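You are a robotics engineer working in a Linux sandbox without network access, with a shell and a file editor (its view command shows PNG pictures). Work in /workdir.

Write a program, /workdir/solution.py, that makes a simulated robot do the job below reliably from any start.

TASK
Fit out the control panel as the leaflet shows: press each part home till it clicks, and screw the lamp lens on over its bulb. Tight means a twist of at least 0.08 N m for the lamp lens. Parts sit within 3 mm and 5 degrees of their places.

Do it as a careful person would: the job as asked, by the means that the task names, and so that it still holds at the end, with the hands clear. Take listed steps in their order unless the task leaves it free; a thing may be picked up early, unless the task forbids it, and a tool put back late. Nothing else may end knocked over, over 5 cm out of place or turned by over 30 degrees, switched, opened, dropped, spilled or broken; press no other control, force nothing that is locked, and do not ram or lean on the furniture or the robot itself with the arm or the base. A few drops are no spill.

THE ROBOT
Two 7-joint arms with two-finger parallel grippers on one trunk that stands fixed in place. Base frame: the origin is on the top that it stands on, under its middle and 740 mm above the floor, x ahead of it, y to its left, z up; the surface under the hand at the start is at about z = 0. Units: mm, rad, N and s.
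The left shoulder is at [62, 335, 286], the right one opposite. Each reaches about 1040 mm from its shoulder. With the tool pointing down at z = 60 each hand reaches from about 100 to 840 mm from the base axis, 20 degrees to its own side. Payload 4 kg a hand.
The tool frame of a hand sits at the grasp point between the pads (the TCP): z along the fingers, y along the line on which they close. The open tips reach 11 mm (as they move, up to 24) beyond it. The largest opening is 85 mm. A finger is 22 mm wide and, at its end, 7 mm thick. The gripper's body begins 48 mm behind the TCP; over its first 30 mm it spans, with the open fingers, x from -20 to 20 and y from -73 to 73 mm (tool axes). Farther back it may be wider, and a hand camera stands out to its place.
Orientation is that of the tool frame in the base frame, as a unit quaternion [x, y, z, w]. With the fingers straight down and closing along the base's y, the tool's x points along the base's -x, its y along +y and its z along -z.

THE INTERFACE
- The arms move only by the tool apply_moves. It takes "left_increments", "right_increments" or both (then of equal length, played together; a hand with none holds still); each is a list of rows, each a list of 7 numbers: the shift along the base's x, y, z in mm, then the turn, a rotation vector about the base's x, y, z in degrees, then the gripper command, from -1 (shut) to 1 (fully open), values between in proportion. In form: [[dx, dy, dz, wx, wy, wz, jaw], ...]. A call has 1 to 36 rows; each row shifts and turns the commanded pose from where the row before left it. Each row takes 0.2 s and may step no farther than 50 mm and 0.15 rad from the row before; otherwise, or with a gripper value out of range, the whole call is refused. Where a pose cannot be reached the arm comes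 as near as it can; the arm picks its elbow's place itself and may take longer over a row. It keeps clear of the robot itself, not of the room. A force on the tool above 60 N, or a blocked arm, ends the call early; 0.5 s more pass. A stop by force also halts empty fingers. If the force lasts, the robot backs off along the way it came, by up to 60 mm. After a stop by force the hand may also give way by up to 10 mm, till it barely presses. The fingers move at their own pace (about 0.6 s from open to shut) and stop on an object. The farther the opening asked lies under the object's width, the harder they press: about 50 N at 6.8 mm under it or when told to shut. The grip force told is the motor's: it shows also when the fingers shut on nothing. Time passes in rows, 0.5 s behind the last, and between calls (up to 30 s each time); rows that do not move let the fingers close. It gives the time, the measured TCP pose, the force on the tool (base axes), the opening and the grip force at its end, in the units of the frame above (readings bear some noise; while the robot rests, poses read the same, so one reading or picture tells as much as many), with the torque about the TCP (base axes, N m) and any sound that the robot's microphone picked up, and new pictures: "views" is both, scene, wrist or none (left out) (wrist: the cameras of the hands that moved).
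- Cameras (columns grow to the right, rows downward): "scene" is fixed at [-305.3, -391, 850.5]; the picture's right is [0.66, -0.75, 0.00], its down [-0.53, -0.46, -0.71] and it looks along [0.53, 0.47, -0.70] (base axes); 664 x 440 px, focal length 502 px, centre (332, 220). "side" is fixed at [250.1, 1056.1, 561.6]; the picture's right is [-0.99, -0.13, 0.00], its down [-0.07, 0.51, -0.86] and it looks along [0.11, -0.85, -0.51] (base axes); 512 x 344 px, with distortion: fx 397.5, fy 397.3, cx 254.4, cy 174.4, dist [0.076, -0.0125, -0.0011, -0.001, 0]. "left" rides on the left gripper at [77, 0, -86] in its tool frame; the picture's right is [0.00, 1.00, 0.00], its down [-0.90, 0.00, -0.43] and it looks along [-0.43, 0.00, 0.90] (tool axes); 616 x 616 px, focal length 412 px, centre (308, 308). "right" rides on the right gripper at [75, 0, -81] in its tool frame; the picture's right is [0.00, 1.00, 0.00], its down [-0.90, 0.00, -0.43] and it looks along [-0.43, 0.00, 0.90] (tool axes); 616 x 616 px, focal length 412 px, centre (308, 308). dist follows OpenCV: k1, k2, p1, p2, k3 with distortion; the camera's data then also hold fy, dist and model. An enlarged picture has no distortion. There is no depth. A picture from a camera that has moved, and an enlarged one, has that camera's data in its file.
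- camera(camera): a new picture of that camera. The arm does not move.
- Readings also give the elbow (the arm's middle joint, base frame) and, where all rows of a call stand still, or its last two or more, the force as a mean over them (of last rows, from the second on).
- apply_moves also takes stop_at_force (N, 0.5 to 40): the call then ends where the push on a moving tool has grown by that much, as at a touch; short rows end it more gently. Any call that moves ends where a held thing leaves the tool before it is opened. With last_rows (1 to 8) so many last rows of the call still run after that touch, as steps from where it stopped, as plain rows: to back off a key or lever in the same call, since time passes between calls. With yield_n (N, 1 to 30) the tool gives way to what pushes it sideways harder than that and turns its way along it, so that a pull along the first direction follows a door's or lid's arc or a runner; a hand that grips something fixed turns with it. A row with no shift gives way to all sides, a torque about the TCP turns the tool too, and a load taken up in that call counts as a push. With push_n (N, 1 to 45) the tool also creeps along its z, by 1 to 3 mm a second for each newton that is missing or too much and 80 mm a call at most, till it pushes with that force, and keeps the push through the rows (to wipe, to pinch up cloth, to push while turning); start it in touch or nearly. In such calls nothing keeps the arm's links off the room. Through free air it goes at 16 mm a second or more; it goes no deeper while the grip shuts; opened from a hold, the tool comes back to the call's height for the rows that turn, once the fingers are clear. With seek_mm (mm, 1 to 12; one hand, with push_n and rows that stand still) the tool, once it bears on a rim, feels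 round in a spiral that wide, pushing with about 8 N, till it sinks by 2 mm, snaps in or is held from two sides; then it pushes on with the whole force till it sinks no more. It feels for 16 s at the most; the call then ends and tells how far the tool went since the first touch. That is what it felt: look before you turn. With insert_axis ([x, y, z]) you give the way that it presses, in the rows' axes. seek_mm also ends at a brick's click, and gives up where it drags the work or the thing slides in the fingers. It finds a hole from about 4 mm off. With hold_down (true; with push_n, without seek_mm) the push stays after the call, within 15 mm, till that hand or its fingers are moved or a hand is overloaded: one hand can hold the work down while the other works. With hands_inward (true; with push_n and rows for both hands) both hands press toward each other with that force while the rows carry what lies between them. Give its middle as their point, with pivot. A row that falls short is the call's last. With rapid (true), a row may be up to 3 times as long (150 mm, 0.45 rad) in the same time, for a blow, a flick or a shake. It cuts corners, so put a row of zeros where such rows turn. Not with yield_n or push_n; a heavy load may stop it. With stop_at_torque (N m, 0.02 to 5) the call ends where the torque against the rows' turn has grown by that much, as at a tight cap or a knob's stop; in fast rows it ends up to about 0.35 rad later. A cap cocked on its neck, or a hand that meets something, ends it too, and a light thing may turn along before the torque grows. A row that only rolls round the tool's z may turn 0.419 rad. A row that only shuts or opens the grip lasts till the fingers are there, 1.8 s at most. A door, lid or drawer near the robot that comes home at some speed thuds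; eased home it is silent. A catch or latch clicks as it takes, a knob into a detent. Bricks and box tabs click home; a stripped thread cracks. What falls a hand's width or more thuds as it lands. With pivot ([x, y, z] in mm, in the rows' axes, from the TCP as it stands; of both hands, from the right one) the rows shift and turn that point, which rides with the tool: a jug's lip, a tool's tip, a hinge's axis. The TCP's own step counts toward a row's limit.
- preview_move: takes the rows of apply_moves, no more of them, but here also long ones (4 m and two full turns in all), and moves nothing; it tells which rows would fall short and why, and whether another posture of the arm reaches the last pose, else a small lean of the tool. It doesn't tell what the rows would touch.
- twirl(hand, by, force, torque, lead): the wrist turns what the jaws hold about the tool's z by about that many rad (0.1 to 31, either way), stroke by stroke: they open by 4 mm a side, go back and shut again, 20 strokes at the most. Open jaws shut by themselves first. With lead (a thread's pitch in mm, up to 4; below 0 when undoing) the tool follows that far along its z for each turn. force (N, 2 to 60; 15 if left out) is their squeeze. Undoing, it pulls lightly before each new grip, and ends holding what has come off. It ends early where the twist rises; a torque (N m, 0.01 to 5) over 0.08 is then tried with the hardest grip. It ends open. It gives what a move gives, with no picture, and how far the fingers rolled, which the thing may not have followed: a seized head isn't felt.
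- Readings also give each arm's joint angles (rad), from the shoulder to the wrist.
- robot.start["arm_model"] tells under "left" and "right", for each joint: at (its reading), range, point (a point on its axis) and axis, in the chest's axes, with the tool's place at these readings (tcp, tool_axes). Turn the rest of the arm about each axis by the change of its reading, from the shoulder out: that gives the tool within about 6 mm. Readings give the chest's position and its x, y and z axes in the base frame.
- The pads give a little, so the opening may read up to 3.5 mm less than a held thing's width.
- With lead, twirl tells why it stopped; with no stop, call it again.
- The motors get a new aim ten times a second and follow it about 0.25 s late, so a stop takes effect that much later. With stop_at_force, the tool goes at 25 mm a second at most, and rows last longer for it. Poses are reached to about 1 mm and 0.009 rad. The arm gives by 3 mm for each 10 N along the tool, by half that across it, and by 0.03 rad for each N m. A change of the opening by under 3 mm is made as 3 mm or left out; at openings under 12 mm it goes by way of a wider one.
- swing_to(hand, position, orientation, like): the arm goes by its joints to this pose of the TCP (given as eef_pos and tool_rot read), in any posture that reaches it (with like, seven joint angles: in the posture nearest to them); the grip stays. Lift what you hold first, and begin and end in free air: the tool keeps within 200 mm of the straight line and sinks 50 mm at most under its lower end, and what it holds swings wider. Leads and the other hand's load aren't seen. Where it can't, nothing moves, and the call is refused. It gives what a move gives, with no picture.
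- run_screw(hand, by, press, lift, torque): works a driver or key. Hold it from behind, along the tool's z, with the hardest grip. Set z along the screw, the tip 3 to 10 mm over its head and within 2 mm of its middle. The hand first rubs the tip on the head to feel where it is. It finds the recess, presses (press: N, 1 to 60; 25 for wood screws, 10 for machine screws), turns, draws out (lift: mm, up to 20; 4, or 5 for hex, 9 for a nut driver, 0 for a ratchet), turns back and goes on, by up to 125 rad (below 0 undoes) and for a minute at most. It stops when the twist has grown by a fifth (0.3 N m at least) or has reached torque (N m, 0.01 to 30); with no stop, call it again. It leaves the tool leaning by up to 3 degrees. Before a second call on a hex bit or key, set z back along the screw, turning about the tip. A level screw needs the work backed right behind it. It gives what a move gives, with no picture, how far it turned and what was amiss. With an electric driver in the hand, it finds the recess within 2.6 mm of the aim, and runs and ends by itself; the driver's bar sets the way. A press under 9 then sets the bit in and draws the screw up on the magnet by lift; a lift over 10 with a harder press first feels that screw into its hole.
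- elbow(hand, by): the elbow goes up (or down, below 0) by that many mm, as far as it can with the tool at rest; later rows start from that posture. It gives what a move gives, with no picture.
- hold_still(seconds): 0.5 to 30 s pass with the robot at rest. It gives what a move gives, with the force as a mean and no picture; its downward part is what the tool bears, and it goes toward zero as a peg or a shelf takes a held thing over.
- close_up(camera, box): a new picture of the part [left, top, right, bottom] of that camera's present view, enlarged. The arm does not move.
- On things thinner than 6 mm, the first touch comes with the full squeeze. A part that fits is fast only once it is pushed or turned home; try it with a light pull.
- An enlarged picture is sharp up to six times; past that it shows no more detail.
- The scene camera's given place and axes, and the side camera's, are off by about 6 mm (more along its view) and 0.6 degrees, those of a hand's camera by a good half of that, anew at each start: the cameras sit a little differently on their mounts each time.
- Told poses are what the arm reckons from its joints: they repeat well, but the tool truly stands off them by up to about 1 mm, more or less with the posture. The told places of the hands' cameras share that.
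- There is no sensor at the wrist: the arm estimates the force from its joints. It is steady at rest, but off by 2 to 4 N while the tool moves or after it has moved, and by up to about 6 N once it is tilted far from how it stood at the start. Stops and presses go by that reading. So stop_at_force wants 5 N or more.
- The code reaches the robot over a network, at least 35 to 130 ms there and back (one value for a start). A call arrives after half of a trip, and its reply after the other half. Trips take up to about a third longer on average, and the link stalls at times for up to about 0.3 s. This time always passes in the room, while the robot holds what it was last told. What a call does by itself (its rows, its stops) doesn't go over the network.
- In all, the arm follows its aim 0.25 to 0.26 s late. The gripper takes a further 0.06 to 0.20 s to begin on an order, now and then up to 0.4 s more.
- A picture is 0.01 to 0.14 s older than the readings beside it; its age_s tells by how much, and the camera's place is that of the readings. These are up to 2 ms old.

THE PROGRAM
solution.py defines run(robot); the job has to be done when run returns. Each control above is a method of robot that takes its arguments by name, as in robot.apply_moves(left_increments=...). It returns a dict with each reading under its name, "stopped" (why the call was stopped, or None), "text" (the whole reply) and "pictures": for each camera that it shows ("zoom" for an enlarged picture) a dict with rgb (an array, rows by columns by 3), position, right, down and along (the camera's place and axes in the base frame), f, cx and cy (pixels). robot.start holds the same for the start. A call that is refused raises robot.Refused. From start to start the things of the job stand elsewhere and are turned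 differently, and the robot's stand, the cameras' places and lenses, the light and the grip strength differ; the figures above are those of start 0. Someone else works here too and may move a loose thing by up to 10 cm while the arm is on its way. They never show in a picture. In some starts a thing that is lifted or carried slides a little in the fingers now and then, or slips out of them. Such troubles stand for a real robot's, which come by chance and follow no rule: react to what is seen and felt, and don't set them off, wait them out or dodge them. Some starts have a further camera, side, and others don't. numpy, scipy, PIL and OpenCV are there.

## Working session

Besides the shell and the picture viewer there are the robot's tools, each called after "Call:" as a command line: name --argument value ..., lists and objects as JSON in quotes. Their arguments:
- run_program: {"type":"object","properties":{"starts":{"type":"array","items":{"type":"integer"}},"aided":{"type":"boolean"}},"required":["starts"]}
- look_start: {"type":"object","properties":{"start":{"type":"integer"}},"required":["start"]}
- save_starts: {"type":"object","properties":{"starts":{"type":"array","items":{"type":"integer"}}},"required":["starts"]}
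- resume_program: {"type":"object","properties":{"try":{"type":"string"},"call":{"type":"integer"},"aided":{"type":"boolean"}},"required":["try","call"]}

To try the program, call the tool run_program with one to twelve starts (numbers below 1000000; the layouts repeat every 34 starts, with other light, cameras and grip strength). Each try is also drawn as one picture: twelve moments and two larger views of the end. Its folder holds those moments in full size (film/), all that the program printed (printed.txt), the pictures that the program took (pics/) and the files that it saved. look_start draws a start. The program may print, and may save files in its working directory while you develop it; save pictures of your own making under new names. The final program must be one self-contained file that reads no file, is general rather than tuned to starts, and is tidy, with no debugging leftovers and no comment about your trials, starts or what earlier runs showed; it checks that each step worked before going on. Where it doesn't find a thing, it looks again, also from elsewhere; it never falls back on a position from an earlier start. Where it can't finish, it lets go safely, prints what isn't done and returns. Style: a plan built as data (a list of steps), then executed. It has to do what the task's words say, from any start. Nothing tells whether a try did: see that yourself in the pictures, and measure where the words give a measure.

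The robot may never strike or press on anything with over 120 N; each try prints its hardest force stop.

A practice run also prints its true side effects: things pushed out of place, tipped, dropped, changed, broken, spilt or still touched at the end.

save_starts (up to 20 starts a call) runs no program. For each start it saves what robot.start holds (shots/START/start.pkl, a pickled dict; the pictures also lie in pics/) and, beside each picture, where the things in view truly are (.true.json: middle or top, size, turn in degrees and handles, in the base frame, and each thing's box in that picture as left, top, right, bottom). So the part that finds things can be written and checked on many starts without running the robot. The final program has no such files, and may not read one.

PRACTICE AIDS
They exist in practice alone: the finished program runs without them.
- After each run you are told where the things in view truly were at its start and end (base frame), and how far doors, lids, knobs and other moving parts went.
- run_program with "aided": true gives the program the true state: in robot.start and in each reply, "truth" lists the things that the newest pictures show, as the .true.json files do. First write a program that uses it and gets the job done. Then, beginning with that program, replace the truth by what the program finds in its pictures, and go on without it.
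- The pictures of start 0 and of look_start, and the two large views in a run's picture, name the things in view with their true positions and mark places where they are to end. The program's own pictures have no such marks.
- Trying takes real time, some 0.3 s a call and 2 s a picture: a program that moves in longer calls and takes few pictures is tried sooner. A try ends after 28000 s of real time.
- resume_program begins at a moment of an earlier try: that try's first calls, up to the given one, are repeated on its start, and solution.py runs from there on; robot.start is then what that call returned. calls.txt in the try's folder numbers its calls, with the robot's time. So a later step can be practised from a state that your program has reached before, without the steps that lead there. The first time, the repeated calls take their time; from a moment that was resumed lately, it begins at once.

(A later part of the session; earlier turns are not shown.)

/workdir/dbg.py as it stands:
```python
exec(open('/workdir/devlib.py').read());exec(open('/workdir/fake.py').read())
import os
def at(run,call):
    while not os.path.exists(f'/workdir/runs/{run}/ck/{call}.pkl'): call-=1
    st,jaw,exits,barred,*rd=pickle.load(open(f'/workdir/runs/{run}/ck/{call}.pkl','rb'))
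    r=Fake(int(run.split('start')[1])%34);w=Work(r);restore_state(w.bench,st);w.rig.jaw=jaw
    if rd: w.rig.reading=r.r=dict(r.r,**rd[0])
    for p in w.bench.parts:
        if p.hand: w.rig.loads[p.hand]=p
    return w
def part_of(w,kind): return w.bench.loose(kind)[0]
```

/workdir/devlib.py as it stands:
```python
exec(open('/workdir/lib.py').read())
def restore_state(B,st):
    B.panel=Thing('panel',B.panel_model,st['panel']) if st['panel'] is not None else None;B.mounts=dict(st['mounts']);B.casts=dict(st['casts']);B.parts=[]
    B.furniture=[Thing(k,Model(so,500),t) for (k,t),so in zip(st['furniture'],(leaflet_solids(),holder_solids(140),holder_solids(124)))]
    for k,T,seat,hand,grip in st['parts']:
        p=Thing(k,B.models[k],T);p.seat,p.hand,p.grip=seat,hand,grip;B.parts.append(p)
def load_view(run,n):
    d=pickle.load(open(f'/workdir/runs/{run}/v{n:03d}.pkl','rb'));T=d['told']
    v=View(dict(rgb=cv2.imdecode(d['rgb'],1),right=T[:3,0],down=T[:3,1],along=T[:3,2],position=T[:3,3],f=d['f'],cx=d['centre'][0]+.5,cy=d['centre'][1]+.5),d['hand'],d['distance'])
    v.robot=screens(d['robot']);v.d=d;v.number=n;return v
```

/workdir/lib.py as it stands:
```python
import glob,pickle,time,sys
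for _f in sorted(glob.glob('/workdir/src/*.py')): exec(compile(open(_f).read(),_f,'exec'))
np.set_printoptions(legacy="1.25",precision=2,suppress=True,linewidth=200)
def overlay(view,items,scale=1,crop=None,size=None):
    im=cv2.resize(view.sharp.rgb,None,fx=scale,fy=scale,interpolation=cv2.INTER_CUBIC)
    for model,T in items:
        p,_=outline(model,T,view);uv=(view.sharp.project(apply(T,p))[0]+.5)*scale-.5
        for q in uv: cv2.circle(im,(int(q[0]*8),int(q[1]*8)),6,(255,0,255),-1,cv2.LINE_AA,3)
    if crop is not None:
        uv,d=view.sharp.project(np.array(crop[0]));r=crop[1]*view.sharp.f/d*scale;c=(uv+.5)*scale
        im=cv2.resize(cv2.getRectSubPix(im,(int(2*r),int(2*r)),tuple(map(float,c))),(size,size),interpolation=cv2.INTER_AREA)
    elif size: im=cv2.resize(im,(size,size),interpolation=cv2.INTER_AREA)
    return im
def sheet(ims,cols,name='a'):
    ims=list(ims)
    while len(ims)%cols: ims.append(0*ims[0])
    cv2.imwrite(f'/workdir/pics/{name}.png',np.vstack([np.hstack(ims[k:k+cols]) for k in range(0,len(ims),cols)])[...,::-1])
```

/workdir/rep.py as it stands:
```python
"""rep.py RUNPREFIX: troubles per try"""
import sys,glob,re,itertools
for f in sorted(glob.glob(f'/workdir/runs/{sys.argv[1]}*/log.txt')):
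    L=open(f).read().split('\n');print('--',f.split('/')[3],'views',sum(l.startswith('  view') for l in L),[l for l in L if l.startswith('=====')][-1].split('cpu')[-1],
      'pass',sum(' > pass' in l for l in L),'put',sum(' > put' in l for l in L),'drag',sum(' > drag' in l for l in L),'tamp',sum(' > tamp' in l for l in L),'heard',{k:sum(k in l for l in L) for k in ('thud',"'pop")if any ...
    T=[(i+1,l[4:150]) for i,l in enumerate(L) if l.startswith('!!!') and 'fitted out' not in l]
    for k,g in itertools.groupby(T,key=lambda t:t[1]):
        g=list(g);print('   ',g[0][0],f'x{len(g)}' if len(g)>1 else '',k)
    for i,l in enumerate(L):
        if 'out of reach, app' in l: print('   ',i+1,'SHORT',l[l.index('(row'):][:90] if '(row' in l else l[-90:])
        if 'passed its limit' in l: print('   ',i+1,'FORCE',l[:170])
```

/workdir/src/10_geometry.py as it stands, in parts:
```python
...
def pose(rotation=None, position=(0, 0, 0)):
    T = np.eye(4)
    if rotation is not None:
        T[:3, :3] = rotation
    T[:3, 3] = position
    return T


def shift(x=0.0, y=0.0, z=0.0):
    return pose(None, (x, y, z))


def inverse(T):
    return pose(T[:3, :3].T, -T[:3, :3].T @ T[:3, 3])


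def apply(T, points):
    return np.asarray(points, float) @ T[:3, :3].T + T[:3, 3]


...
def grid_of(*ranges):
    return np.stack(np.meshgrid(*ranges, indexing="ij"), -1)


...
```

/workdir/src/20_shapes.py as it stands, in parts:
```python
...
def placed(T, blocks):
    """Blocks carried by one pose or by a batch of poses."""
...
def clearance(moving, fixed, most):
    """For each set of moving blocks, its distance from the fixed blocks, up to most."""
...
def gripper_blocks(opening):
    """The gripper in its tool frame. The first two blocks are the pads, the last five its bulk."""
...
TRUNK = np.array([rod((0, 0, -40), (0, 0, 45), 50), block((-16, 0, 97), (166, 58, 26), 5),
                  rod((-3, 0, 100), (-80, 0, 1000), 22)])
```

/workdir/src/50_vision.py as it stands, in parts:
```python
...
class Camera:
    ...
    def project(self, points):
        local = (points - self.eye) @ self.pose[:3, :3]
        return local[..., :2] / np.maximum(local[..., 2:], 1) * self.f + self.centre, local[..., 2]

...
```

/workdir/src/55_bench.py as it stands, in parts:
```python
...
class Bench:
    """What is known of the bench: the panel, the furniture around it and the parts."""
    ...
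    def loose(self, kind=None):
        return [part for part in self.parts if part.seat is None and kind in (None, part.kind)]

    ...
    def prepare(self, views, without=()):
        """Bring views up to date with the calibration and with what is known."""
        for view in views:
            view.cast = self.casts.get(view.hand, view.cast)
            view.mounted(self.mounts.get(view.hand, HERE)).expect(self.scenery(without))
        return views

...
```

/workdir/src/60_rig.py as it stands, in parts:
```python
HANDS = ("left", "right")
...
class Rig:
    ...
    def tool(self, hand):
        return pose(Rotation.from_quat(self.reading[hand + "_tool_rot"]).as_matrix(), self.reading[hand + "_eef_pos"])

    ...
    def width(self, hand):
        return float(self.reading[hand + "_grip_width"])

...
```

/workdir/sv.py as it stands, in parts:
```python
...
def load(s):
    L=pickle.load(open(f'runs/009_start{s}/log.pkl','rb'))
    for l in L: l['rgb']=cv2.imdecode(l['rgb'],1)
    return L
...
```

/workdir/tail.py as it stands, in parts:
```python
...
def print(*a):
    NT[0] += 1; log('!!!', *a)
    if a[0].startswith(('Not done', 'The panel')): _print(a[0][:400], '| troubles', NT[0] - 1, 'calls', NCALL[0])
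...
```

Call:
run_program --starts '[3,6,7,5,8,10,11,13]' --aided true

```text
start 3: the program ran to its end; ended at 1198 s after 620 calls; force stops 0; side effects: none; picture: runs/019_start3/film.png
truly, at the start (base frame, mm): porcelain fuse middle [491.0, 289.0, 12.0], turned 172.0 degrees; porcelain fuse middle [163.0, 12.0, 12.0], turned -121.0 degrees; porcelain fuse middle [421.0, 228.0, 12.0], turned -35.0 degrees; link plug middle [160.0, 327.0, 7.0], turned 115.0 degrees; link plug middle [236.0, 422.0, 7.0], turned -65.0 degrees; blue relay middle [234.0, -388.0, 11.0], turned 79.0 degrees; blue relay middle [451.0, -398.0, 11.0], turned -116.0 degrees; blue relay middle [351.0, -200.0, 11.0], turned -150.0 degrees; brake timer middle [121.0, -96.0, 22.0], turned 39.0 degrees; pilot bulb middle [241.0, -451.0, 7.0], turned 103.0 degrees; lamp lens middle [111.0, 257.0, 15.0], turned -79.0 degrees; green button head middle [230.0, -320.0, 8.0], turned -27.0 degrees; black button head middle [102.0, -193.0, 8.0], turned -31.0 degrees; red button head middle [221.0, -226.0, 12.0], turned 107.0 degrees; leaflet middle [578.0, -111.0, 133.0], turned -96.0 degrees; relay holder middle [330.0, -330.0, 9.0], turned -90.0 degrees
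truly, at the end (base frame, mm): porcelain fuse middle [388.0, 105.0, 35.0], turned 90.0 degrees; porcelain fuse middle [388.0, 53.0, 35.0], turned -90.0 degrees; porcelain fuse middle [388.0, 1.0, 35.0], turned 90.0 degrees; link plug middle [388.0, -68.0, 30.0], turned 90.0 degrees; link plug middle [388.0, -138.0, 31.0], turned 90.0 degrees; blue relay middle [310.0, 49.0, 40.0], turned -90.0 degrees; blue relay middle [310.0, -7.0, 40.0], turned -90.0 degrees; blue relay middle [310.0, 105.0, 40.0], turned -90.0 degrees; brake timer middle [310.0, -104.0, 47.0], turned -90.0 degrees; lamp lens middle [244.0, 102.0, 46.0], turned 134.0 degrees; green button head middle [244.0, 22.0, 38.0], turned 3.0 degrees; black button head middle [244.0, -58.0, 38.0], turned -2.0 degrees; red button head middle [244.0, -138.0, 42.0], turned 77.0 degrees; relay holder middle [330.0, -330.0, 9.0], turned -90.0 degrees; fuse holder middle [285.0, 290.0, 9.0], turned -90.0 degrees
The panel is fitted out. | troubles 1 calls 615

start 6: the program ran to its end; ended at 1144 s after 598 calls; force stops 0; side effects: none; picture: runs/019_start6/film.png
truly, at the start (base frame, mm): porcelain fuse middle [418.0, 299.0, 12.0], turned 111.0 degrees; porcelain fuse middle [220.0, 389.0, 12.0], turned -40.0 degrees; porcelain fuse middle [235.0, 128.0, 12.0], turned -130.0 degrees; link plug middle [445.0, 189.0, 7.0], turned 38.0 degrees; link plug middle [129.0, 26.0, 7.0], turned 46.0 degrees; blue relay middle [319.0, -249.0, 11.0], turned -178.0 degrees; blue relay middle [362.0, -117.0, 25.0], turned 0.0 degrees; blue relay middle [104.0, -465.0, 11.0], turned 52.0 degrees; brake timer middle [398.0, -530.0, 22.0], turned 46.0 degrees; pilot bulb middle [173.0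, -270.0, 7.0], turned -28.0 degrees; lamp lens middle [56.0, 102.0, 15.0], turned 97.0 degrees; green button head middle [100.0, -536.0, 8.0], turned 143.0 degrees; black button head middle [92.0, -52.0, 8.0], turned -74.0 degrees; red button head middle [69.0, -185.0, 12.0], turned -64.0 degrees; leaflet middle [534.0, -99.0, 133.0], turned -81.0 degrees; fuse holder middle [235.0, 240.0, 9.0], turned -90.0 degrees
truly, at the end (base frame, mm): porcelain fuse middle [338.0, 3.0, 35.0], turned -90.0 degrees; porcelain fuse middle [338.0, -49.0, 35.0], turned 90.0 degrees; porcelain fuse middle [338.0, 55.0, 35.0], turned 90.0 degrees; link plug middle [338.0, -118.0, 31.0], turned 90.0 degrees; link plug middle [338.0, -188.0, 30.0], turned 90.0 degrees; blue relay middle [260.0, 55.0, 40.0], turned -90.0 degrees; blue relay middle [260.0, -57.0, 40.0], turned 90.0 degrees; brake timer middle [260.0, -154.0, 47.0], turned -90.0 degrees; lamp lens middle [194.0, 52.0, 46.0], turned -118.0 degrees; green button head middle [194.0, -28.0, 38.0], turned 173.0 degrees; black button head middle [194.0, -108.0, 38.0], turned -74.0 degrees; red button head middle [194.0, -188.0, 42.0], turned -4.0 degrees; relay holder middle [280.0, -380.0, 9.0], turned -90.0 degrees; leaflet middle [529.0, 870.0, 133.0], turned -90.0 degrees
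The panel is fitted out. | troubles 1 calls 592

start 7: the program ran to its end; ended at 1157 s after 610 calls; force stops 0; side effects: none; picture: runs/019_start7/film.png
truly, at the start (base frame, mm): porcelain fuse middle [327.0, 326.0, 12.0], turned 147.0 degrees; porcelain fuse middle [243.0, 85.0, 12.0], turned -99.0 degrees; porcelain fuse middle [157.0, 208.0, 12.0], turned 169.0 degrees; link plug middle [385.0, 98.0, 7.0], turned 144.0 degrees; link plug middle [121.0, 63.0, 7.0], turned -73.0 degrees; blue relay middle [148.0, -160.0, 11.0], turned -162.0 degrees; blue relay middle [290.0, -301.0, 11.0], turned 172.0 degrees; blue relay middle [146.0, -360.0, 11.0], turned -127.0 degrees; brake timer middle [38.0, -517.0, 22.0], turned -62.0 degrees; pilot bulb middle [362.0, -216.0, 11.0], turned 41.0 degrees; lamp lens middle [458.0, 127.0, 15.0], turned 36.0 degrees; green button head middle [165.0, -431.0, 8.0], turned -59.0 degrees; black button head middle [285.0, -600.0, 8.0], turned 48.0 degrees; red button head middle [131.0, -261.0, 12.0], turned -146.0 degrees; leaflet middle [609.0, -140.0, 133.0], turned -88.0 degrees; relay holder middle [330.0, -430.0, 9.0], turned -90.0 degrees
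truly, at the end (base frame, mm): porcelain fuse middle [388.0, 5.0, 35.0], turned -90.0 degrees; link plug middle [388.0, -168.0, 30.0], turned -90.0 degrees; link plug middle [388.0, -238.0, 31.0], turned 90.0 degrees; blue relay middle [310.0, -107.0, 40.0], turned -90.0 degrees; blue relay middle [310.0, 5.0, 41.0], turned 90.0 degrees; brake timer middle [310.0, -204.0, 47.0], turned -90.0 degrees; pilot bulb middle [244.0, 2.0, 42.0], turned -169.0 degrees; lamp lens middle [244.0, 2.0, 46.0], turned 79.0 degrees; green button head middle [244.0, -78.0, 38.0], turned -89.0 degrees; black button head middle [244.0, -158.0, 38.0], turned 108.0 degrees; red button head middle [244.0, -238.0, 42.0], turned -147.0 degrees; relay holder middle [330.0, -430.0, 9.0], turned -90.0 degrees; leaflet middle [579.0, 820.0, 133.0], turned -90.0 degrees; bright roller middle [240.0, 855.0, 15.0], turned -90.0 degrees
The panel is fitted out. | troubles 0 calls 609

start 5: the program ran to its end; ended at 1118 s after 578 calls; force stops 0; side effects: none; picture: runs/019_start5/film.png
truly, at the start (base frame, mm): porcelain fuse middle [350.0, 208.0, 12.0], turned -114.0 degrees; porcelain fuse middle [343.0, -31.0, 12.0], turned -110.0 degrees; porcelain fuse middle [67.0, -81.0, 12.0], turned -148.0 degrees; link plug middle [160.0, -134.0, 7.0], turned 28.0 degrees; link plug middle [471.0, 61.0, 7.0], turned -32.0 degrees; blue relay middle [207.0, -401.0, 17.0], turned -95.0 degrees; blue relay middle [303.0, -250.0, 19.0], turned 153.0 degrees; blue relay middle [169.0, -464.0, 11.0], turned -97.0 degrees; brake timer middle [293.0, -681.0, 22.0], turned 3.0 degrees; pilot bulb middle [500.0, -592.0, 7.0], turned -119.0 degrees; lamp lens middle [275.0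, -35.0, 15.0], turned -154.0 degrees; green button head middle [148.0, -359.0, 8.0], turned 103.0 degrees; black button head middle [105.0, -619.0, 8.0], turned 22.0 degrees; red button head middle [47.0, -509.0, 12.0], turned 10.0 degrees; relay holder middle [330.0, -530.0, 9.0], turned -90.0 degrees; leaflet middle [598.0, -255.0, 133.0], turned -93.0 degrees
truly, at the end (base frame, mm): porcelain fuse middle [388.0, -95.0, 35.0], turned 90.0 degrees; porcelain fuse middle [388.0, -147.0, 35.0], turned -90.0 degrees; porcelain fuse middle [388.0, -199.0, 35.0], turned 90.0 degrees; link plug middle [388.0, -268.0, 31.0], turned 90.0 degrees; link plug middle [388.0, -338.0, 31.0], turned 90.0 degrees; blue relay middle [311.0, -151.0, 41.0], turned 90.0 degrees; blue relay middle [310.0, -207.0, 40.0], turned 90.0 degrees; blue relay middle [310.0, -95.0, 40.0], turned 90.0 degrees; brake timer middle [310.0, -304.0, 47.0], turned -90.0 degrees; pilot bulb middle [244.0, -98.0, 42.0], turned 150.0 degrees; lamp lens middle [244.0, -98.0, 46.0], turned -177.0 degrees; green button head middle [244.0, -178.0, 38.0], turned 104.0 degrees; black button head middle [244.0, -258.0, 38.0], turned 112.0 degrees; red button head middle [244.0, -338.0, 42.0], turned 70.0 degrees; relay holder middle [330.0, -530.0, 9.0], turned -90.0 degrees; leaflet middle [579.0, 720.0, 133.0], turned -90.0 degrees
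The panel is fitted out. | troubles 1 calls 578

start 8: the program ran to its end; ended at 1322 s after 669 calls; force stops 0; side effects: none; picture: runs/019_start8/film.png
truly, at the start (base frame, mm): porcelain fuse middle [393.0, 370.0, 17.0], turned 120.0 degrees; porcelain fuse middle [125.0, 453.0, 12.0], turned 18.0 degrees; porcelain fuse middle [232.0, 474.0, 12.0], turned -2.0 degrees; link plug middle [180.0, 378.0, 7.0], turned 151.0 degrees; link plug middle [262.0, 376.0, 7.0], turned 119.0 degrees; blue relay middle [488.0, 127.0, 11.0], turned -17.0 degrees; blue relay middle [224.0, -65.0, 11.0], turned -63.0 degrees; blue relay middle [466.0, -74.0, 11.0], turned 139.0 degrees; brake timer middle [63.0, -151.0, 22.0], turned -154.0 degrees; pilot bulb middle [175.0, 1.0, 7.0], turned -171.0 degrees; lamp lens middle [293.0, 634.0, 15.0], turned -83.0 degrees; green button head middle [114.0, -249.0, 8.0], turned -54.0 degrees; black button head middle [132.0, -69.0, 8.0], turned 174.0 degrees; red button head middle [549.0, -163.0, 12.0], turned 31.0 degrees; fuse holder middle [324.0, 493.0, 9.0], turned -89.0 degrees; leaflet middle [614.0, 128.0, 133.0], turned -89.0 degrees
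truly, at the end (base frame, mm): porcelain fuse middle [388.0, 305.0, 35.0], turned 90.0 degrees; porcelain fuse middle [388.0, 201.0, 35.0], turned 90.0 degrees; porcelain fuse middle [388.0, 253.0, 35.0], turned -90.0 degrees; link plug middle [388.0, 62.0, 30.0], turned 90.0 degrees; link plug middle [388.0, 132.0, 31.0], turned 90.0 degrees; blue relay middle [310.0, 249.0, 40.0], turned -90.0 degrees; blue relay middle [310.0, 305.0, 40.0], turned -90.0 degrees; blue relay middle [310.0, 193.0, 40.0], turned -90.0 degrees; brake timer middle [310.0, 96.0, 47.0], turned -90.0 degrees; pilot bulb middle [244.0, 302.0, 42.0], turned 151.0 degrees; lamp lens middle [244.0, 302.0, 46.0], turned 179.0 degrees; green button head middle [244.0, 222.0, 38.0], turned 156.0 degrees; black button head middle [244.0, 142.0, 38.0], turned -155.0 degrees; red button head middle [244.0, 62.0, 42.0], turned 60.0 degrees; fuse holder middle [328.0, 493.0, 9.0], turned -89.0 degrees; leaflet middle [569.0, -750.0, 133.0], turned -90.0 degrees
The panel is fitted out. | troubles 0 calls 660

start 10: the program ran to its end; ended at 1121 s after 605 calls; force stops 0; side effects: none; picture: runs/019_start10/film.png
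truly, at the start (base frame, mm): porcelain fuse middle [310.0, 280.0, 12.0], turned -102.0 degrees; porcelain fuse middle [302.0, 536.0, 12.0], turned 170.0 degrees; porcelain fuse middle [390.0, 476.0, 12.0], turned -5.0 degrees; link plug middle [444.0, 248.0, 7.0], turned 155.0 degrees; link plug middle [457.0, 324.0, 7.0], turned 91.0 degrees; blue relay middle [406.0, -233.0, 32.0], turned 7.0 degrees; blue relay middle [461.0, -325.0, 11.0], turned 80.0 degrees; blue relay middle [252.0, -368.0, 11.0], turned -118.0 degrees; brake timer middle [53.0, -148.0, 22.0], turned -10.0 degrees; pilot bulb middle [265.0, -143.0, 7.0], turned 89.0 degrees; lamp lens middle [172.0, 293.0, 15.0], turned 17.0 degrees; green button head middle [118.0, 129.0, 8.0], turned 82.0 degrees; black button head middle [344.0, -122.0, 8.0], turned -78.0 degrees; red button head middle [178.0, -235.0, 12.0], turned 126.0 degrees; leaflet middle [573.0, -38.0, 133.0], turned -91.0 degrees; relay holder middle [379.0, -267.0, 9.0], turned -90.0 degrees
truly, at the end (base frame, mm): porcelain fuse middle [388.0, 153.0, 35.0], turned -90.0 degrees; porcelain fuse middle [388.0, 205.0, 35.0], turned 90.0 degrees; porcelain fuse middle [388.0, 101.0, 35.0], turned 90.0 degrees; link plug middle [388.0, 32.0, 30.0], turned -90.0 degrees; link plug middle [388.0, -38.0, 30.0], turned 90.0 degrees; blue relay middle [310.0, 149.0, 40.0], turned 90.0 degrees; blue relay middle [310.0, 93.0, 40.0], turned -90.0 degrees; blue relay middle [310.0, 205.0, 40.0], turned 90.0 degrees; brake timer middle [310.0, -4.0, 47.0], turned -90.0 degrees; lamp lens middle [244.0, 202.0, 46.0], turned 170.0 degrees; green button head middle [244.0, 122.0, 38.0], turned 81.0 degrees; black button head middle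 [244.0, 42.0, 38.0], turned -49.0 degrees; red button head middle [244.0, -38.0, 42.0], turned 156.0 degrees; fuse holder middle [285.0, 390.0, 9.0], turned -90.0 degrees; relay holder middle [379.0, -267.0, 9.0], turned -90.0 degrees
The panel is fitted out. | troubles 1 calls 601

start 11: the program crashed; ended at 2364 s after 1406 calls; force stops 0; side effects: none; picture: runs/019_start11/film.png
truly, at the start (base frame, mm): porcelain fuse middle [301.0, 342.0, 27.0], turned 99.0 degrees; porcelain fuse middle [251.0, 479.0, 12.0], turned 75.0 degrees; porcelain fuse middle [124.0, 81.0, 12.0], turned -107.0 degrees; link plug middle [341.0, 270.0, 7.0], turned -103.0 degrees; link plug middle [367.0, 364.0, 7.0], turned -62.0 degrees; blue relay middle [133.0, -52.0, 11.0], turned -100.0 degrees; blue relay middle [281.0, -108.0, 28.0], turned 0.0 degrees; blue relay middle [393.0, -293.0, 11.0], turned 33.0 degrees; brake timer middle [151.0, -213.0, 22.0], turned -14.0 degrees; pilot bulb middle [270.0, -458.0, 7.0], turned 162.0 degrees; lamp lens middle [49.0, 206.0, 15.0], turned -147.0 degrees; green button head middle [68.0, -247.0, 8.0], turned 15.0 degrees; black button head middle [399.0, -166.0, 8.0], turned -51.0 degrees; red button head middle [40.0, -150.0, 12.0], turned 84.0 degrees; leaflet middle [543.0, -6.0, 133.0], turned -94.0 degrees; relay holder middle [280.0, -280.0, 9.0], turned -90.0 degrees
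truly, at the end (base frame, mm): porcelain fuse middle [338.0, 155.0, 35.0], turned 90.0 degrees; porcelain fuse middle [338.0, 103.0, 35.0], turned 90.0 degrees; porcelain fuse middle [338.0, 51.0, 35.0], turned 90.0 degrees; link plug middle [338.0, -88.0, 30.0], turned 90.0 degrees; link plug middle [338.0, -18.0, 30.0], turned 90.0 degrees; blue relay middle [260.0, 43.0, 40.0], turned 90.0 degrees; blue relay middle [260.0, 99.0, 40.0], turned -90.0 degrees; blue relay middle [260.0, 155.0, 40.0], turned -90.0 degrees; brake timer middle [260.0, -54.0, 47.0], turned -90.0 degrees; pilot bulb middle [194.0, 152.0, 42.0], turned -79.0 degrees; lamp lens middle [50.0, 150.0, 15.0], turned -90.0 degrees; green button head middle [68.0, -247.0, 8.0], turned 15.0 degrees; black button head middle [399.0, -166.0, 8.0], turned -51.0 degrees; red button head middle [40.0, -150.0, 12.0], turned 84.0 degrees; fuse holder middle [235.0, 339.0, 9.0], turned -91.0 degrees
call cap

start 13: the program ran to its end; ended at 1229 s after 577 calls; force stops 0; side effects: none; picture: runs/019_start13/film.png
truly, at the start (base frame, mm): porcelain fuse middle [90.0, 134.0, 12.0], turned -129.0 degrees; porcelain fuse middle [205.0, 491.0, 12.0], turned 168.0 degrees; porcelain fuse middle [338.0, 497.0, 12.0], turned 72.0 degrees; link plug middle [425.0, 202.0, 19.0], turned 165.0 degrees; link plug middle [278.0, 208.0, 7.0], turned 163.0 degrees; blue relay middle [239.0, -175.0, 11.0], turned 6.0 degrees; blue relay middle [343.0, 1.0, 32.0], turned -90.0 degrees; blue relay middle [413.0, -228.0, 11.0], turned -111.0 degrees; brake timer middle [120.0, 3.0, 22.0], turned 147.0 degrees; pilot bulb middle [182.0, -152.0, 7.0], turned 34.0 degrees; lamp lens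 middle [168.0, 154.0, 15.0], turned 169.0 degrees; green button head middle [155.0, -63.0, 8.0], turned -178.0 degrees; black button head middle [268.0, -415.0, 8.0], turned 124.0 degrees; red button head middle [43.0, -90.0, 12.0], turned 149.0 degrees; leaflet middle [558.0, 9.0, 133.0], turned -90.0 degrees; relay holder middle [330.0, -280.0, 9.0], turned -90.0 degrees
truly, at the end (base frame, mm): porcelain fuse middle [388.0, 103.0, 35.0], turned 90.0 degrees; porcelain fuse middle [388.0, 155.0, 35.0], turned -90.0 degrees; porcelain fuse middle [388.0, 51.0, 35.0], turned 90.0 degrees; link plug middle [388.0, -18.0, 31.0], turned 90.0 degrees; link plug middle [388.0, -88.0, 30.0], turned 90.0 degrees; blue relay middle [310.0, 155.0, 40.0], turned -90.0 degrees; blue relay middle [310.0, 43.0, 40.0], turned -90.0 degrees; blue relay middle [310.0, 99.0, 40.0], turned -90.0 degrees; brake timer middle [310.0, -54.0, 47.0], turned -90.0 degrees; pilot bulb middle [244.0, 152.0, 42.0], turned -115.0 degrees; lamp lens middle [244.0, 152.0, 46.0], turned 142.0 degrees; green button head middle [244.0, 72.0, 38.0], turned -149.0 degrees; black button head middle [268.0, -415.0, 8.0], turned 124.0 degrees; red button head middle [244.0, -88.0, 42.0], turned 149.0 degrees; fuse holder middle [285.0, 340.0, 9.0], turned -90.0 degrees; relay holder middle [330.0, -280.0, 9.0], turned -90.0 degrees
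Not done: press in the black button (no room can be made at the black button) | troubles 16 calls 577
```

```bash
cd /workdir && python3 rep.py 019 | cut -c1-190; grep -n "===== screw" runs/019_start11/log.txt; awk '/===== screw/{f=1} f' runs/019_start11/log.txt | grep -E "^ >|inspect|grasp|!!!|LOSE|find_parts" | head -40 | cut -c1-170
```

```text
-- 019_start10 views 74  86 call 598 pass 11 put 2 drag 0 tamp 0 heard {}
    187  press in fuse 2 of 3: the left hand closed to 0 mm, not on the fuse as planned
-- 019_start11 views 134  112 call 713 pass 51 put 46 drag 0 tamp 0 heard {}
    216  press in fuse 1 of 3: the right hand met something on its way to the fuse
    299  press in fuse 3 of 3: the right hand met something on its way to the fuse
    315  press in fuse 3 of 3: the left hand met something on its way to the fuse
    339  press in fuse 3 of 3: the right hand met something on its way to the fuse
    365  press in fuse 3 of 3: the left hand met something on its way to the fuse
    482  press in relay 1 of 3: the right hand met something on its way to the relay
    564  press in relay 3 of 3: the right hand met something on its way to the relay
    580 x4 press in relay 3 of 3: the left hand met something on its way to the relay
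    632  press in relay 3 of 3: the right hand met something on its way to the relay
    899 x7 screw on the lens: no grip brings the lens to its seat
-- 019_start13 views 69  207 call 575 pass 10 put 2 drag 0 tamp 0 heard {}
    586 x16 press in the black button: no room can be made at the black button
    680  Not done: press in the black button (no room can be made at the black button)
-- 019_start3 views 76  88 call 613 pass 13 put 2 drag 0 tamp 0 heard {}
    542  screw on the lens: the lens isn't where it was
-- 019_start5 views 72  83 call 576 pass 10 put 1 drag 0 tamp 0 heard {}
    408  press in relay 2 of 3: the relay won't go into its seat
-- 019_start6 views 69  79 call 589 pass 10 put 1 drag 0 tamp 0 heard {}
    428  press in relay 2 of 3: the relay has shifted in the fingers
-- 019_start7 views 75  89 call 606 pass 11 put 1 drag 0 tamp 0 heard {}
-- 019_start8 views 88  103 call 658 pass 12 put 1 drag 0 tamp 0 heard {}
773:===== screw on the lens cpu 112 call 713
 > pick_up lens [ 48. 206.  15.] None
  inspect lens v[92] trust 1.37 share 0.97 moved [ 0.7  0.3 -0.1] turned 0.9 TRUTH off [-0.8  0.6 -0.1] tilt 88/90 
  grasp lens right w29 merit 0.79 fits False slant 13 None
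 > pass_over lens [ 35. 197.  84.] right
 > put_down lens [ 35. 197.  84.] right
 > pick_up lens [ 49. 150.  16.] None
  inspect lens v[93] trust 1.34 share 0.97 moved [ 1.  -1.9 -1.7] turned 0.7 TRUTH off [-1.   0.  -0.4] tilt 91/90 
  grasp lens right w29 merit 0.81 fits False slant 0 None
 > pass_over lens [ 49. 148.  85.] right
 > put_down lens [ 49. 148.  85.] right
 > pick_up lens [ 50. 150.  14.] None
  inspect lens v[94] trust 1.39 share 0.97 moved [ 0.1  1.7 -0. ] turned 0.2 TRUTH off [-0.6 -0.3 -0.6] tilt 90/90 
  grasp lens right w29 merit 0.81 fits False slant 0 None
 > pass_over lens [ 50. 150.  85.] right
 > put_down lens [ 50. 150.  85.] right
 > pick_up lens [ 49. 150.  15.] None
  inspect lens v[95] trust 1.34 share 0.96 moved [ 0.4  0.3 -0.3] turned 0.3 TRUTH off [-0.7  0.2 -0.5] tilt 90/90 
  grasp lens right w29 merit 0.81 fits False slant 0 None
 > pass_over lens [ 49. 149.  85.] right
 > put_down lens [ 49. 149.  85.] right
 > pick_up lens [ 51. 151.  14.] None
  inspect lens v[96] trust 1.32 share 0.97 moved [-0.1  0.6 -0.1] turned 0.1 TRUTH off [-0.6  0.1 -0.5] tilt 90/90 
  grasp lens right w29 merit 0.81 fits False slant 0 None
 > pass_over lens [ 50. 150.  85.] right
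 > put_down lens [ 50. 150.  85.] right
 > pick_up lens [ 50. 150.  14.] None
  inspect lens v[97] trust 1.36 share 0.97 moved [-0.   2.1  0.4] turned 0.6 TRUTH off [ 0.1 -0.  -0.5] tilt 90/90 
  grasp lens right w29 merit 0.81 fits False slant 1 None
 > pass_over lens [ 49. 153.  84.] right
 > put_down lens [ 49. 153.  84.] right
!!! screw on the lens: no grip brings the lens to its seat
 > pick_up lens [ 50. 150.  14.] None
  inspect lens v[98] trust 1.33 share 0.96 moved [-0.2  5.4 -0.1] turned 0.2 TRUTH off [-0.7  0.3  0.5] tilt 90/90 
  grasp lens right w29 merit 0.81 fits False slant 0 None
 > pass_over lens [ 49. 155.  85.] right
 > put_down lens [ 49. 155.  85.] right
 > pick_up lens [ 50. 170.  15.] None
  inspect lens v[99] trust 1.34 share 0.97 moved [ 0.3 -1.4 -0.3] turned 0.2 TRUTH off [ 0.3  0.1 -0.5] tilt 90/90 
  grasp lens right w29 merit 0.81 fits False slant 0 None
 > pass_over lens [ 50. 170.  85.] right
```

```bash
cd /workdir && awk '/===== press in the black/{f=1} f' runs/019_start13/log.txt | head -24 | cut -c1-170
```

```text
===== press in the black button cpu 84 call 534
 > pick_up black button [591. 134.  13.] None
 > make_room black button [591. 134.  13.] None
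!!! press in the black button: no room can be made at the black button
 > pick_up black button [591. 134.  13.] None
 > make_room black button [591. 134.  13.] None
!!! press in the black button: no room can be made at the black button
 > pick_up black button [591. 134.  13.] None
 > make_room black button [591. 134.  13.] None
!!! press in the black button: no room can be made at the black button
 > pick_up black button [591. 134.  13.] None
 > make_room black button [591. 134.  13.] None
!!! press in the black button: no room can be made at the black button
 > pick_up black button [591. 134.  13.] None
 > make_room black button [591. 134.  13.] None
!!! press in the black button: no room can be made at the black button
 > pick_up black button [591. 134.  13.] None
 > make_room black button [591. 134.  13.] None
!!! press in the black button: no room can be made at the black button
 > pick_up black button [591. 134.  13.] None
 > make_room black button [591. 134.  13.] None
!!! press in the black button: no room can be made at the black button
 > pick_up black button [591. 134.  13.] None
 > make_room black button [591. 134.  13.] None
```

```bash
cd /workdir && for n in 216 299 315 482 564 580; do sed -n "$((n-5)),$((n+1))p" runs/019_start11/log.txt | cut -c1-175; echo; done; grep find_parts runs/019_start13/log.txt | cut -c1-600
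```

```text
  inspect fuse v[45] trust 1.33 share 0.84 moved [ 0.1  0.  -1.2] turned 2.5 TRUTH off [-0.1  0.1  0.2] tilt 100/100 
  [227 431s] apply right d[-3.2 -1.6 -0.3] n1 jaw60  -> [112.8  51.   98.3] F[-1. -2. -1.] w59.5/0  
  [228 432s] apply right d[0. 0. 0.] n1 jaw50  -> [113.3  51.   98.5] F[ 0. -2. -1.] w49.6/0  
  [229 436s] apply right d[  4.6  11.4 -68.9] n14 jaw50 {'stop_at_force': 9} -> [116.5  60.4  38.7] F[ 1.  2. -1.] w49.6/0 stopped in row 14 (right hand): TOUCH; the commanded
  grasp fuse right w44 merit 0.35 fits False slant 10 RAISED
!!! press in fuse 1 of 3: the right hand met something on its way to the fuse
  [231 440s] apply right d[-1.  -2.5 14.8] n3 jaw50 {'stop_at_force': 25} -> [116.8  58.3  54.3] F[ 1.  2. -2.] w49.6/0  

  inspect fuse v[52] trust 1.34 share 0.85 moved [ 0.1 -0.3 -1.2] turned 0.7 TRUTH off [ 0.1 -0.1 -0.1] tilt 100/100 
  [298 548s] apply right d[ 1.3 -0.4 -0.2] n1 jaw60  -> [114.2  50.5  98.6] F[ 1. -0. -1.] w59.8/0  
  [299 549s] apply right d[0. 0. 0.] n1 jaw50  -> [114.6  50.4  98.6] F[ 0. -1. -0.] w50.0/0  
  [300 552s] apply right d[  3.6  11.8 -69.3] n15 jaw50 {'stop_at_force': 9} -> [117.   60.8  39.5] F[ 0. -0.  0.] w49.6/0 stopped in row 15 (right hand): TOUCH; the commanded
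  grasp fuse right w44 merit 0.35 fits False slant 10 RAISED
!!! press in fuse 3 of 3: the right hand met something on its way to the fuse
  [302 556s] apply right d[-0.9 -2.6 14.8] n3 jaw50 {'stop_at_force': 25} -> [115.8  57.8  53.8] F[ 2. -2. -3.] w50.0/0  

  inspect fuse v[53] trust 1.34 share 0.86 moved [-0.2 -0.  -0.8] turned 0.3 TRUTH off [-0.1  0.1  0. ] tilt 101/100 
  [312 577s] apply left d[-0.8  0.4 -0.1] n1 jaw60  -> [113.7  50.8  98.7] F[-1. -2. -2.] w59.5/0  
  [313 578s] apply left d[0. 0. 0.] n1 jaw50  -> [113.7  50.8  98.7] F[-1. -2. -2.] w49.6/0  
  [314 581s] apply left d[  4.3  11.5 -69.3] n15 jaw50 {'stop_at_force': 9} -> [117.1  60.4  39.7] F[-1. -2. -1.] w49.6/0 stopped in row 15 (left hand): TOUCH; the commanded p
  grasp fuse left w44 merit 0.35 fits False slant 11 RAISED
!!! press in fuse 3 of 3: the left hand met something on its way to the fuse
  [316 585s] apply left d[-0.9 -2.6 14.7] n3 jaw50 {'stop_at_force': 25} -> [116.1  57.8  54.4] F[ 1. -1. -2.] w49.6/0  

  inspect relay v[69] trust 1.30 share 0.91 moved [0.7 0.3 0.3] turned 1.8 TRUTH off [-0.1  0.6  0.1] tilt 90/90 
  [460 853s] apply right d[-3.3 -0.8 -1. ] n1 jaw58  -> [129.4 -72.3 103.2] F[ 1. -1. -0.] w58.1/0  
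  [461 854s] apply right d[0. 0. 0.] n1 jaw34  -> [129.4 -72.2 103.3] F[ 1. -1. -0.] w34.0/0  
  [462 858s] apply right d[ -0.3  -0.3 -70.1] n15 jaw34 {'stop_at_force': 9} -> [128.6 -71.8  46.4] F[-0. -2. -2.] w34.0/0 stopped in row 14 (right hand): TOUCH; the commanded
  grasp relay right w28 merit 0.39 fits False slant 1 RAISED
!!! press in relay 1 of 3: the right hand met something on its way to the relay
  [464 861s] apply right d[ 0.   0.1 15. ] n3 jaw34 {'stop_at_force': 25} -> [129.2 -72.9  61.8] F[ 1. -2. -1.] w34.0/0  

  inspect relay v[76] trust 1.27 share 0.88 moved [-0.3 -0.2 -0.6] turned 0.1 TRUTH off [-0.3  0.6  0.1] tilt 90/90 
  [531 966s] apply right d[-0.6  2.7 -0. ] n1 jaw58  -> [129.5 -69.5 103.4] F[-1. -0. -0.] w57.5/0  
  [532 967s] apply right d[0. 0. 0.] n1 jaw34  -> [129.5 -69.5 103.3] F[-1.  0. -0.] w33.7/0  
  [533 971s] apply right d[ -0.3  -1.  -70.2] n15 jaw34 {'stop_at_force': 9} -> [129.2 -71.5  48.3] F[-0. -2.  2.] w33.7/0 stopped in row 14 (right hand): TOUCH; the commanded
  grasp relay right w28 merit 0.44 fits False slant 0 RAISED
!!! press in relay 3 of 3: the right hand met something on its way to the relay
  [535 975s] apply right d[ 0.   0.1 15. ] n3 jaw34 {'stop_at_force': 25} -> [129.8 -71.6  61.7] F[ 1. -1. -1.] w33.7/0  

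  inspect relay v[77] trust 1.22 share 0.83 moved [ 0.2 -0.3 -0.3] turned 0.5 TRUTH off [-0.2  0.5  0.2] tilt 89/90 
  [545 992s] apply left d[-0.6 -1.2  0.2] n1 jaw58  -> [128.5 -71.6 103.5] F[-0. -2. -2.] w57.5/0  
  [546 993s] apply left d[0. 0. 0.] n1 jaw34  -> [128.4 -71.6 103.5] F[-1. -1. -1.] w33.7/0  
  [547 997s] apply left d[  0.5  -0.9 -70.1] n15 jaw34 {'stop_at_force': 9} -> [128.1 -72.2  43.3] F[-1. -0. -1.] w33.7/0 stopped in row 15 (left hand): TOUCH; the commanded p
  grasp relay left w28 merit 0.39 fits False slant 1 RAISED
!!! press in relay 3 of 3: the left hand met something on its way to the relay
  [549 1000s] apply left d[-0.1  0.2 15. ] n3 jaw34 {'stop_at_force': 25} -> [129.1 -72.6  58.4] F[-0.  0. -2.] w33.7/0  

  find_parts v1-18 21s red button [ 41. -90.  12.] 0.00; lens [167. 154.  16.] 0.00; green button [154. -63.   8.] 0.00; link plug [424. 205.  18.] 1.33; link plug [278. 212.   9.] 1.31; relay [ 244. -175.   11.] 1.20; relay [ 410. -234.   11.] 1.16; relay [342.   1.  39.] 1.09; fuse [199. 491.  13.] 1.27; fuse [ 86. 130.  13.] 1.12; fuse [339. 501.  13.] 1.12; timer [116.   5.  23.] 0.96; black button [591. 134.  13.] 0.00; bulb [ 178. -154.    7.] 0.00 MISSING []
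```

```bash
cd /workdir && cat ov.py; python3 ov.py 019_start11 45 69 76
```

```text
import cv2,numpy as np,sys,os,pickle
run=sys.argv[1];ims=[]
for n in map(int,sys.argv[2:]):
    f=f'/workdir/runs/{run}/o{n:03d}.jpg'
    im=cv2.imread(f) if os.path.exists(f) else cv2.imdecode(pickle.load(open(f'/workdir/runs/{run}/v{n:03d}.pkl','rb'))['rgb'],1)[...,::-1]
    im=cv2.resize(im,(400,400),interpolation=cv2.INTER_AREA);cv2.putText(im,str(n),(5,20),0,.6,(0,255,255),2);ims.append(im)
c=min(4,len(ims))
while len(ims)%c: ims.append(0*ims[0])
cv2.imwrite('/workdir/pics/a.png',np.vstack([np.hstack(ims[k:k+c]) for k in range(0,len(ims),c)]))
```

View /workdir/pics/a.png

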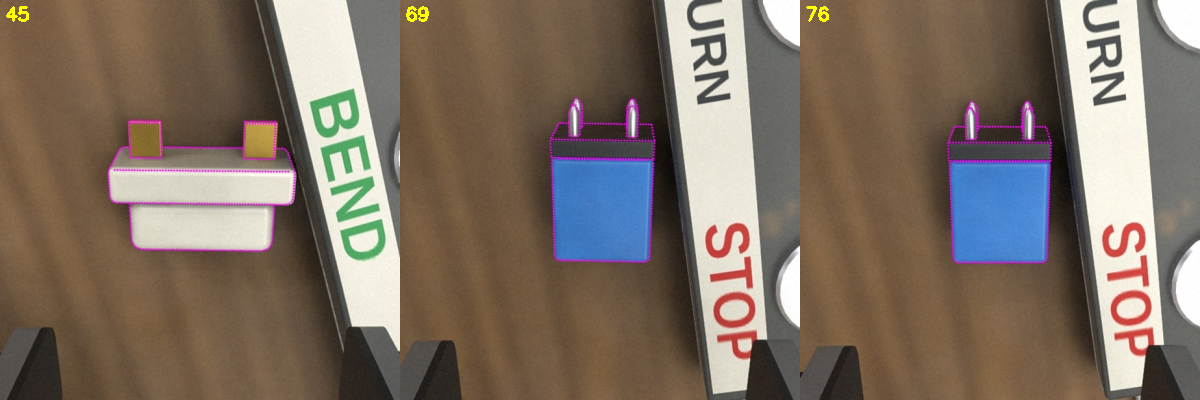

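```bash
cd /workdir && cat > t_a.py <<'E'
exec(open('/workdir/dbg.py').read())
for n in (229,300,314,462,533,547):
    w=at('019_start11',n);rig=w.rig
    h=min(HANDS,key=lambda h:rig.tool(h)[2,3]);T=rig.tool(h)
    out=[]
    for d in (0,5,10):
        B=placed(T@shift(z=d),gripper_blocks(rig.width(h)))
        out.append([round(clearance(b[None],w.bench.panel.blocks,20)[0],1) for b in B[:2]]+[round(min(clearance(b[None],w.bench.panel.blocks,20)[0] for b in B[k:12:5]),1) for k in range(2,5)])
    B=placed(T,gripper_blocks(rig.width(h)))
    print(n,h,T[:3,3].round(1),T[:3,1].round(2),out,'trunk',clearance(B,TRUNK,50).round(), 'parts',clearance(B,np.vstack([p.blocks for p in w.bench.loose()]),50).round(1))
print(w.bench.panel.pose[:3,3])
v=pickle.load(open('runs/019_start11/v069.pkl','rb'));print(v.keys())
E
python3 t_a.py; grep -n "^def " devlib.py lib.py
```

```text
229 right [116.5  60.4  38.7] [ 0.96 -0.29  0.02] [[20.0, 4.0, 12.1, 20.0, 20.0], [20.0, 3.7, 7.7, 20.0, 20.0], [20.0, 3.7, 3.3, 20.0, 20.0]] trunk [5.] parts [2.9]
300 right [117.   60.8  39.5] [ 0.96 -0.3   0.01] [[20.0, 3.5, 12.5, 20.0, 20.0], [20.0, 3.2, 8.0, 20.0, 20.0], [20.0, 3.2, 3.6, 20.0, 20.0]] trunk [6.] parts [2.9]
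314 left [117.1  60.4  39.7] [ 0.96 -0.29  0.01] [[20.0, 3.5, 12.4, 20.0, 20.0], [20.0, 3.2, 7.9, 20.0, 20.0], [20.0, 3.2, 3.6, 20.0, 20.0]] trunk [5.] parts [3.1]
462 right [128.6 -71.8  46.4] [ 0.98 -0.18 -0.  ] [[20.0, 1.5, 15.7, 20.0, 20.0], [20.0, 1.5, 10.8, 20.0, 20.0], [20.0, 1.5, 5.8, 20.0, 20.0]] trunk [20.] parts [2.9]
533 right [129.2 -71.5  48.3] [ 0.98 -0.18  0.  ] [[20.0, 1.0, 17.6, 20.0, 20.0], [20.0, 1.0, 12.6, 20.0, 20.0], [20.0, 1.0, 7.7, 20.0, 20.0]] trunk [21.] parts [4.2]
547 left [128.1 -72.2  43.3] [ 0.98 -0.18  0.01] [[20.0, 2.0, 12.9, 20.0, 20.0], [20.0, 2.0, 7.9, 20.0, 20.0], [20.0, 2.0, 3.0, 20.0, 20.0]] trunk [19.] parts [2.1]
[269.96  30.26  -0.1 ]
dict_keys(['rgb', 'told', 'f', 'centre', 'hand', 'distance', 'robot', 'tools', 'state', 'spot', 'truth', 'call'])
devlib.py:2:def restore_state(B,st):
devlib.py:7:def load_view(run,n):
lib.py:4:def overlay(view,items,scale=1,crop=None,size=None):
lib.py:14:def sheet(ims,cols,name='a'):
```

```bash
cd /workdir && cat devlib.py | head -14; sed -n 4,14p lib.py; cat > t_a.py <<'E'
exec(open('/workdir/dbg.py').read())
ims=[]
for n in (69,45):
    B,v,d=load_view('019_start11',n)[:3]
    print(d['tools'][d['hand']][:3,3],v.eye)
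    B.prepare([v])
    im=v.sharp.rgb.copy()
    for z,x,c in ((26.3,-114,(255,0,255)),(15.5,-114,(0,255,255)),(0,-113.3,(0,255,0))):
        P=apply(B.panel.pose,[(x,y,z) for y in np.arange(-160,160,2.)])
        for q in v.sharp.project(P)[0]: cv2.circle(im,(int(q[0]*8),int(q[1]*8)),8,c,-1,cv2.LINE_AA,3)
    ims.append(im)
cv2.imwrite('pics/a.png',np.hstack(ims)[...,::-1])
E
python3 t_a.py
```

```text
exec(open('/workdir/lib.py').read())
def restore_state(B,st):
    B.panel=Thing('panel',B.panel_model,st['panel']) if st['panel'] is not None else None;B.mounts=dict(st['mounts']);B.casts=dict(st['casts']);B.parts=[]
    B.furniture=[Thing(k,Model(so,500),t) for (k,t),so in zip(st['furniture'],(leaflet_solids(),holder_solids(140),holder_solids(124)))]
    for k,T,seat,hand,grip in st['parts']:
        p=Thing(k,B.models[k],T);p.seat,p.hand,p.grip=seat,hand,grip;B.parts.append(p)
def load_view(run,n):
    d=pickle.load(open(f'/workdir/runs/{run}/v{n:03d}.pkl','rb'));T=d['told']
    v=View(dict(rgb=cv2.imdecode(d['rgb'],1),right=T[:3,0],down=T[:3,1],along=T[:3,2],position=T[:3,3],f=d['f'],cx=d['centre'][0]+.5,cy=d['centre'][1]+.5),d['hand'],d['distance'])
    v.robot=screens(d['robot']);v.d=d;v.number=n;return v
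def overlay(view,items,scale=1,crop=None,size=None):
    im=cv2.resize(view.sharp.rgb,None,fx=scale,fy=scale,interpolation=cv2.INTER_CUBIC)
    for model,T in items:
        p,_=outline(model,T,view);uv=(view.sharp.project(apply(T,p))[0]+.5)*scale-.5
        for q in uv: cv2.circle(im,(int(q[0]*8),int(q[1]*8)),6,(255,0,255),-1,cv2.LINE_AA,3)
    if crop is not None:
        uv,d=view.sharp.project(np.array(crop[0]));r=crop[1]*view.sharp.f/d*scale;c=(uv+.5)*scale
        im=cv2.resize(cv2.getRectSubPix(im,(int(2*r),int(2*r)),tuple(map(float,c))),(size,size),interpolation=cv2.INTER_AREA)
    elif size: im=cv2.resize(im,(size,size),interpolation=cv2.INTER_AREA)
    return im
def sheet(ims,cols,name='a'):Traceback (most recent call last):
  File "/workdir/t_a.py", line 4, in <module>
    B,v,d=load_view('019_start11',n)[:3]
          ~~~~~~~~~~~~~~~~~~~~~~~~~~^^^^
TypeError: 'View' object is not subscriptable
```

```bash
cd /workdir && sed -i "s/B,v,d=load_view('019_start11',n)\[:3\]/v=load_view('019_start11',n);d=v.d;B=Bench();restore_state(B,d['state'])/" t_a.py && python3 t_a.py
```

```text
[132.6 -71.2 104.2] [148.2   4.4 190.9]
[116.6  52.4  98.8] [135.5 113.4 195.9]
```

View /workdir/pics/a.png

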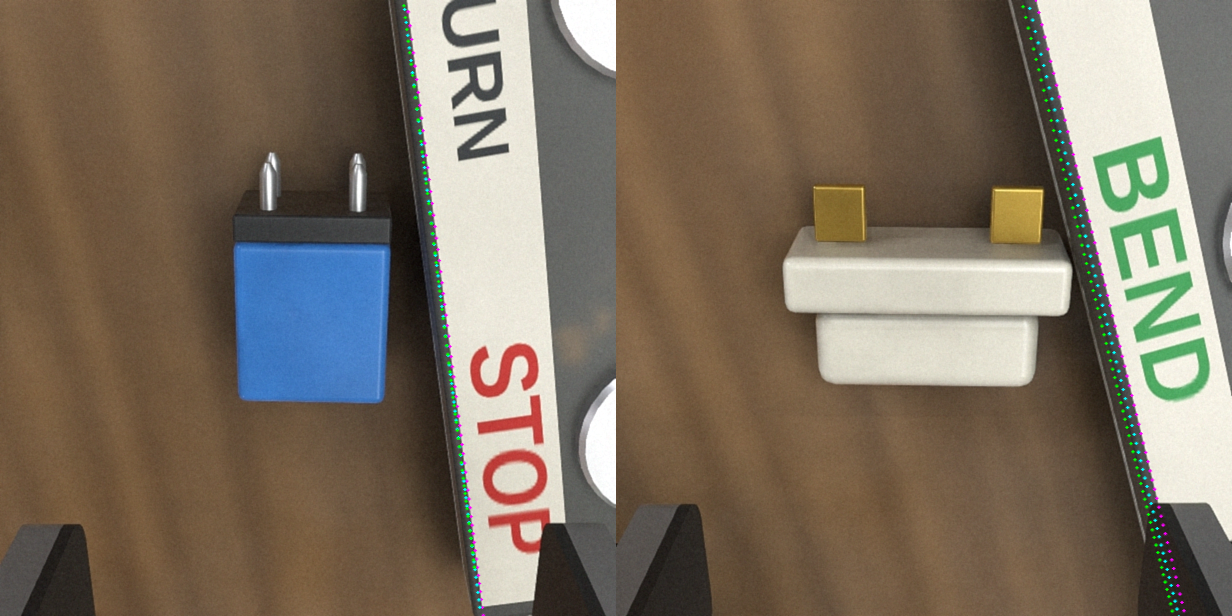

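```bash
cd /workdir && cat > t_a.py <<'E'
exec(open('/workdir/dbg.py').read())
import glob
ims=[]
c=[]
for f in sorted(glob.glob('runs/019_start*/v*.pkl')):
    d=pickle.load(open(f,'rb'))
    if d['spot'] is None or d['state']['panel'] is None: continue
    P=d['state']['panel'];s=apply(inverse(P),d['spot']);e=apply(inverse(P),d['told'][:3,3])
    if -150<s[0]<-100 and abs(s[1])<150 and s[2]<30: c.append((e[0],f,s[1]))
c.sort();print([(round(a),f[5:]) for a,f,_ in c])
for _,f,y0 in c[::max(1,len(c)//6)][:7]:
    v=load_view(f.split('/')[1],int(f[-7:-4]));d=v.d;B=Bench();restore_state(B,d['state']);B.prepare([v])
    e=apply(inverse(B.panel.pose),v.eye)
    xs=np.arange(-130,-108,0.05);ys=np.arange(y0-30,y0+30,0.25)
    P=apply(B.panel.pose,grid_of(xs,ys,[26.3])[:,:,0]);uv=v.sharp.project(P.reshape(-1,3))[0].reshape(len(xs),len(ys),2).astype(np.float32)
    im=cv2.remap(v.sharp.rgb,uv[...,0],uv[...,1],cv2.INTER_LINEAR)
    im=np.clip(im*1.6,0,255).astype(np.uint8)
    for x in range(-130,-108,2):
        k=int((x+130)/0.05);im[k,:12]=255;cv2.putText(im,str(x),(14,k+4),0,.35,(255,255,0))
    cv2.putText(im,f'{e[0]:.0f} {e[2]:.0f}',(80,20),0,.6,(0,255,255),2);ims.append(im[:,:170])
cv2.imwrite('pics/a.png',np.hstack(ims)[...,::-1])
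E
python3 t_a.py
```

```text
[(-216, '019_start11/v082.pkl'), (-192, '019_start6/v024.pkl'), (-185, '019_start11/v054.pkl'), (-185, '019_start11/v057.pkl'), (-185, '019_start11/v059.pkl'), (-183, '019_start11/v056.pkl'), (-164, '019_start11/v080.pkl'), (-156, '019_start11/v079.pkl'), (-154, '019_start11/v081.pkl'), (-142, '019_start11/v052.pkl'), (-138, '019_start11/v053.pkl'), (-136, '019_start11/v078.pkl'), (-135, '019_start11/v045.pkl'), (-127, '019_start11/v076.pkl'), (-127, '019_start11/v077.pkl'), (-122, '019_start11/v069.pkl'), (-73, '019_start11/v060.pkl'), (-72, '019_start11/v058.pkl'), (-72, '019_start11/v055.pkl')]
```

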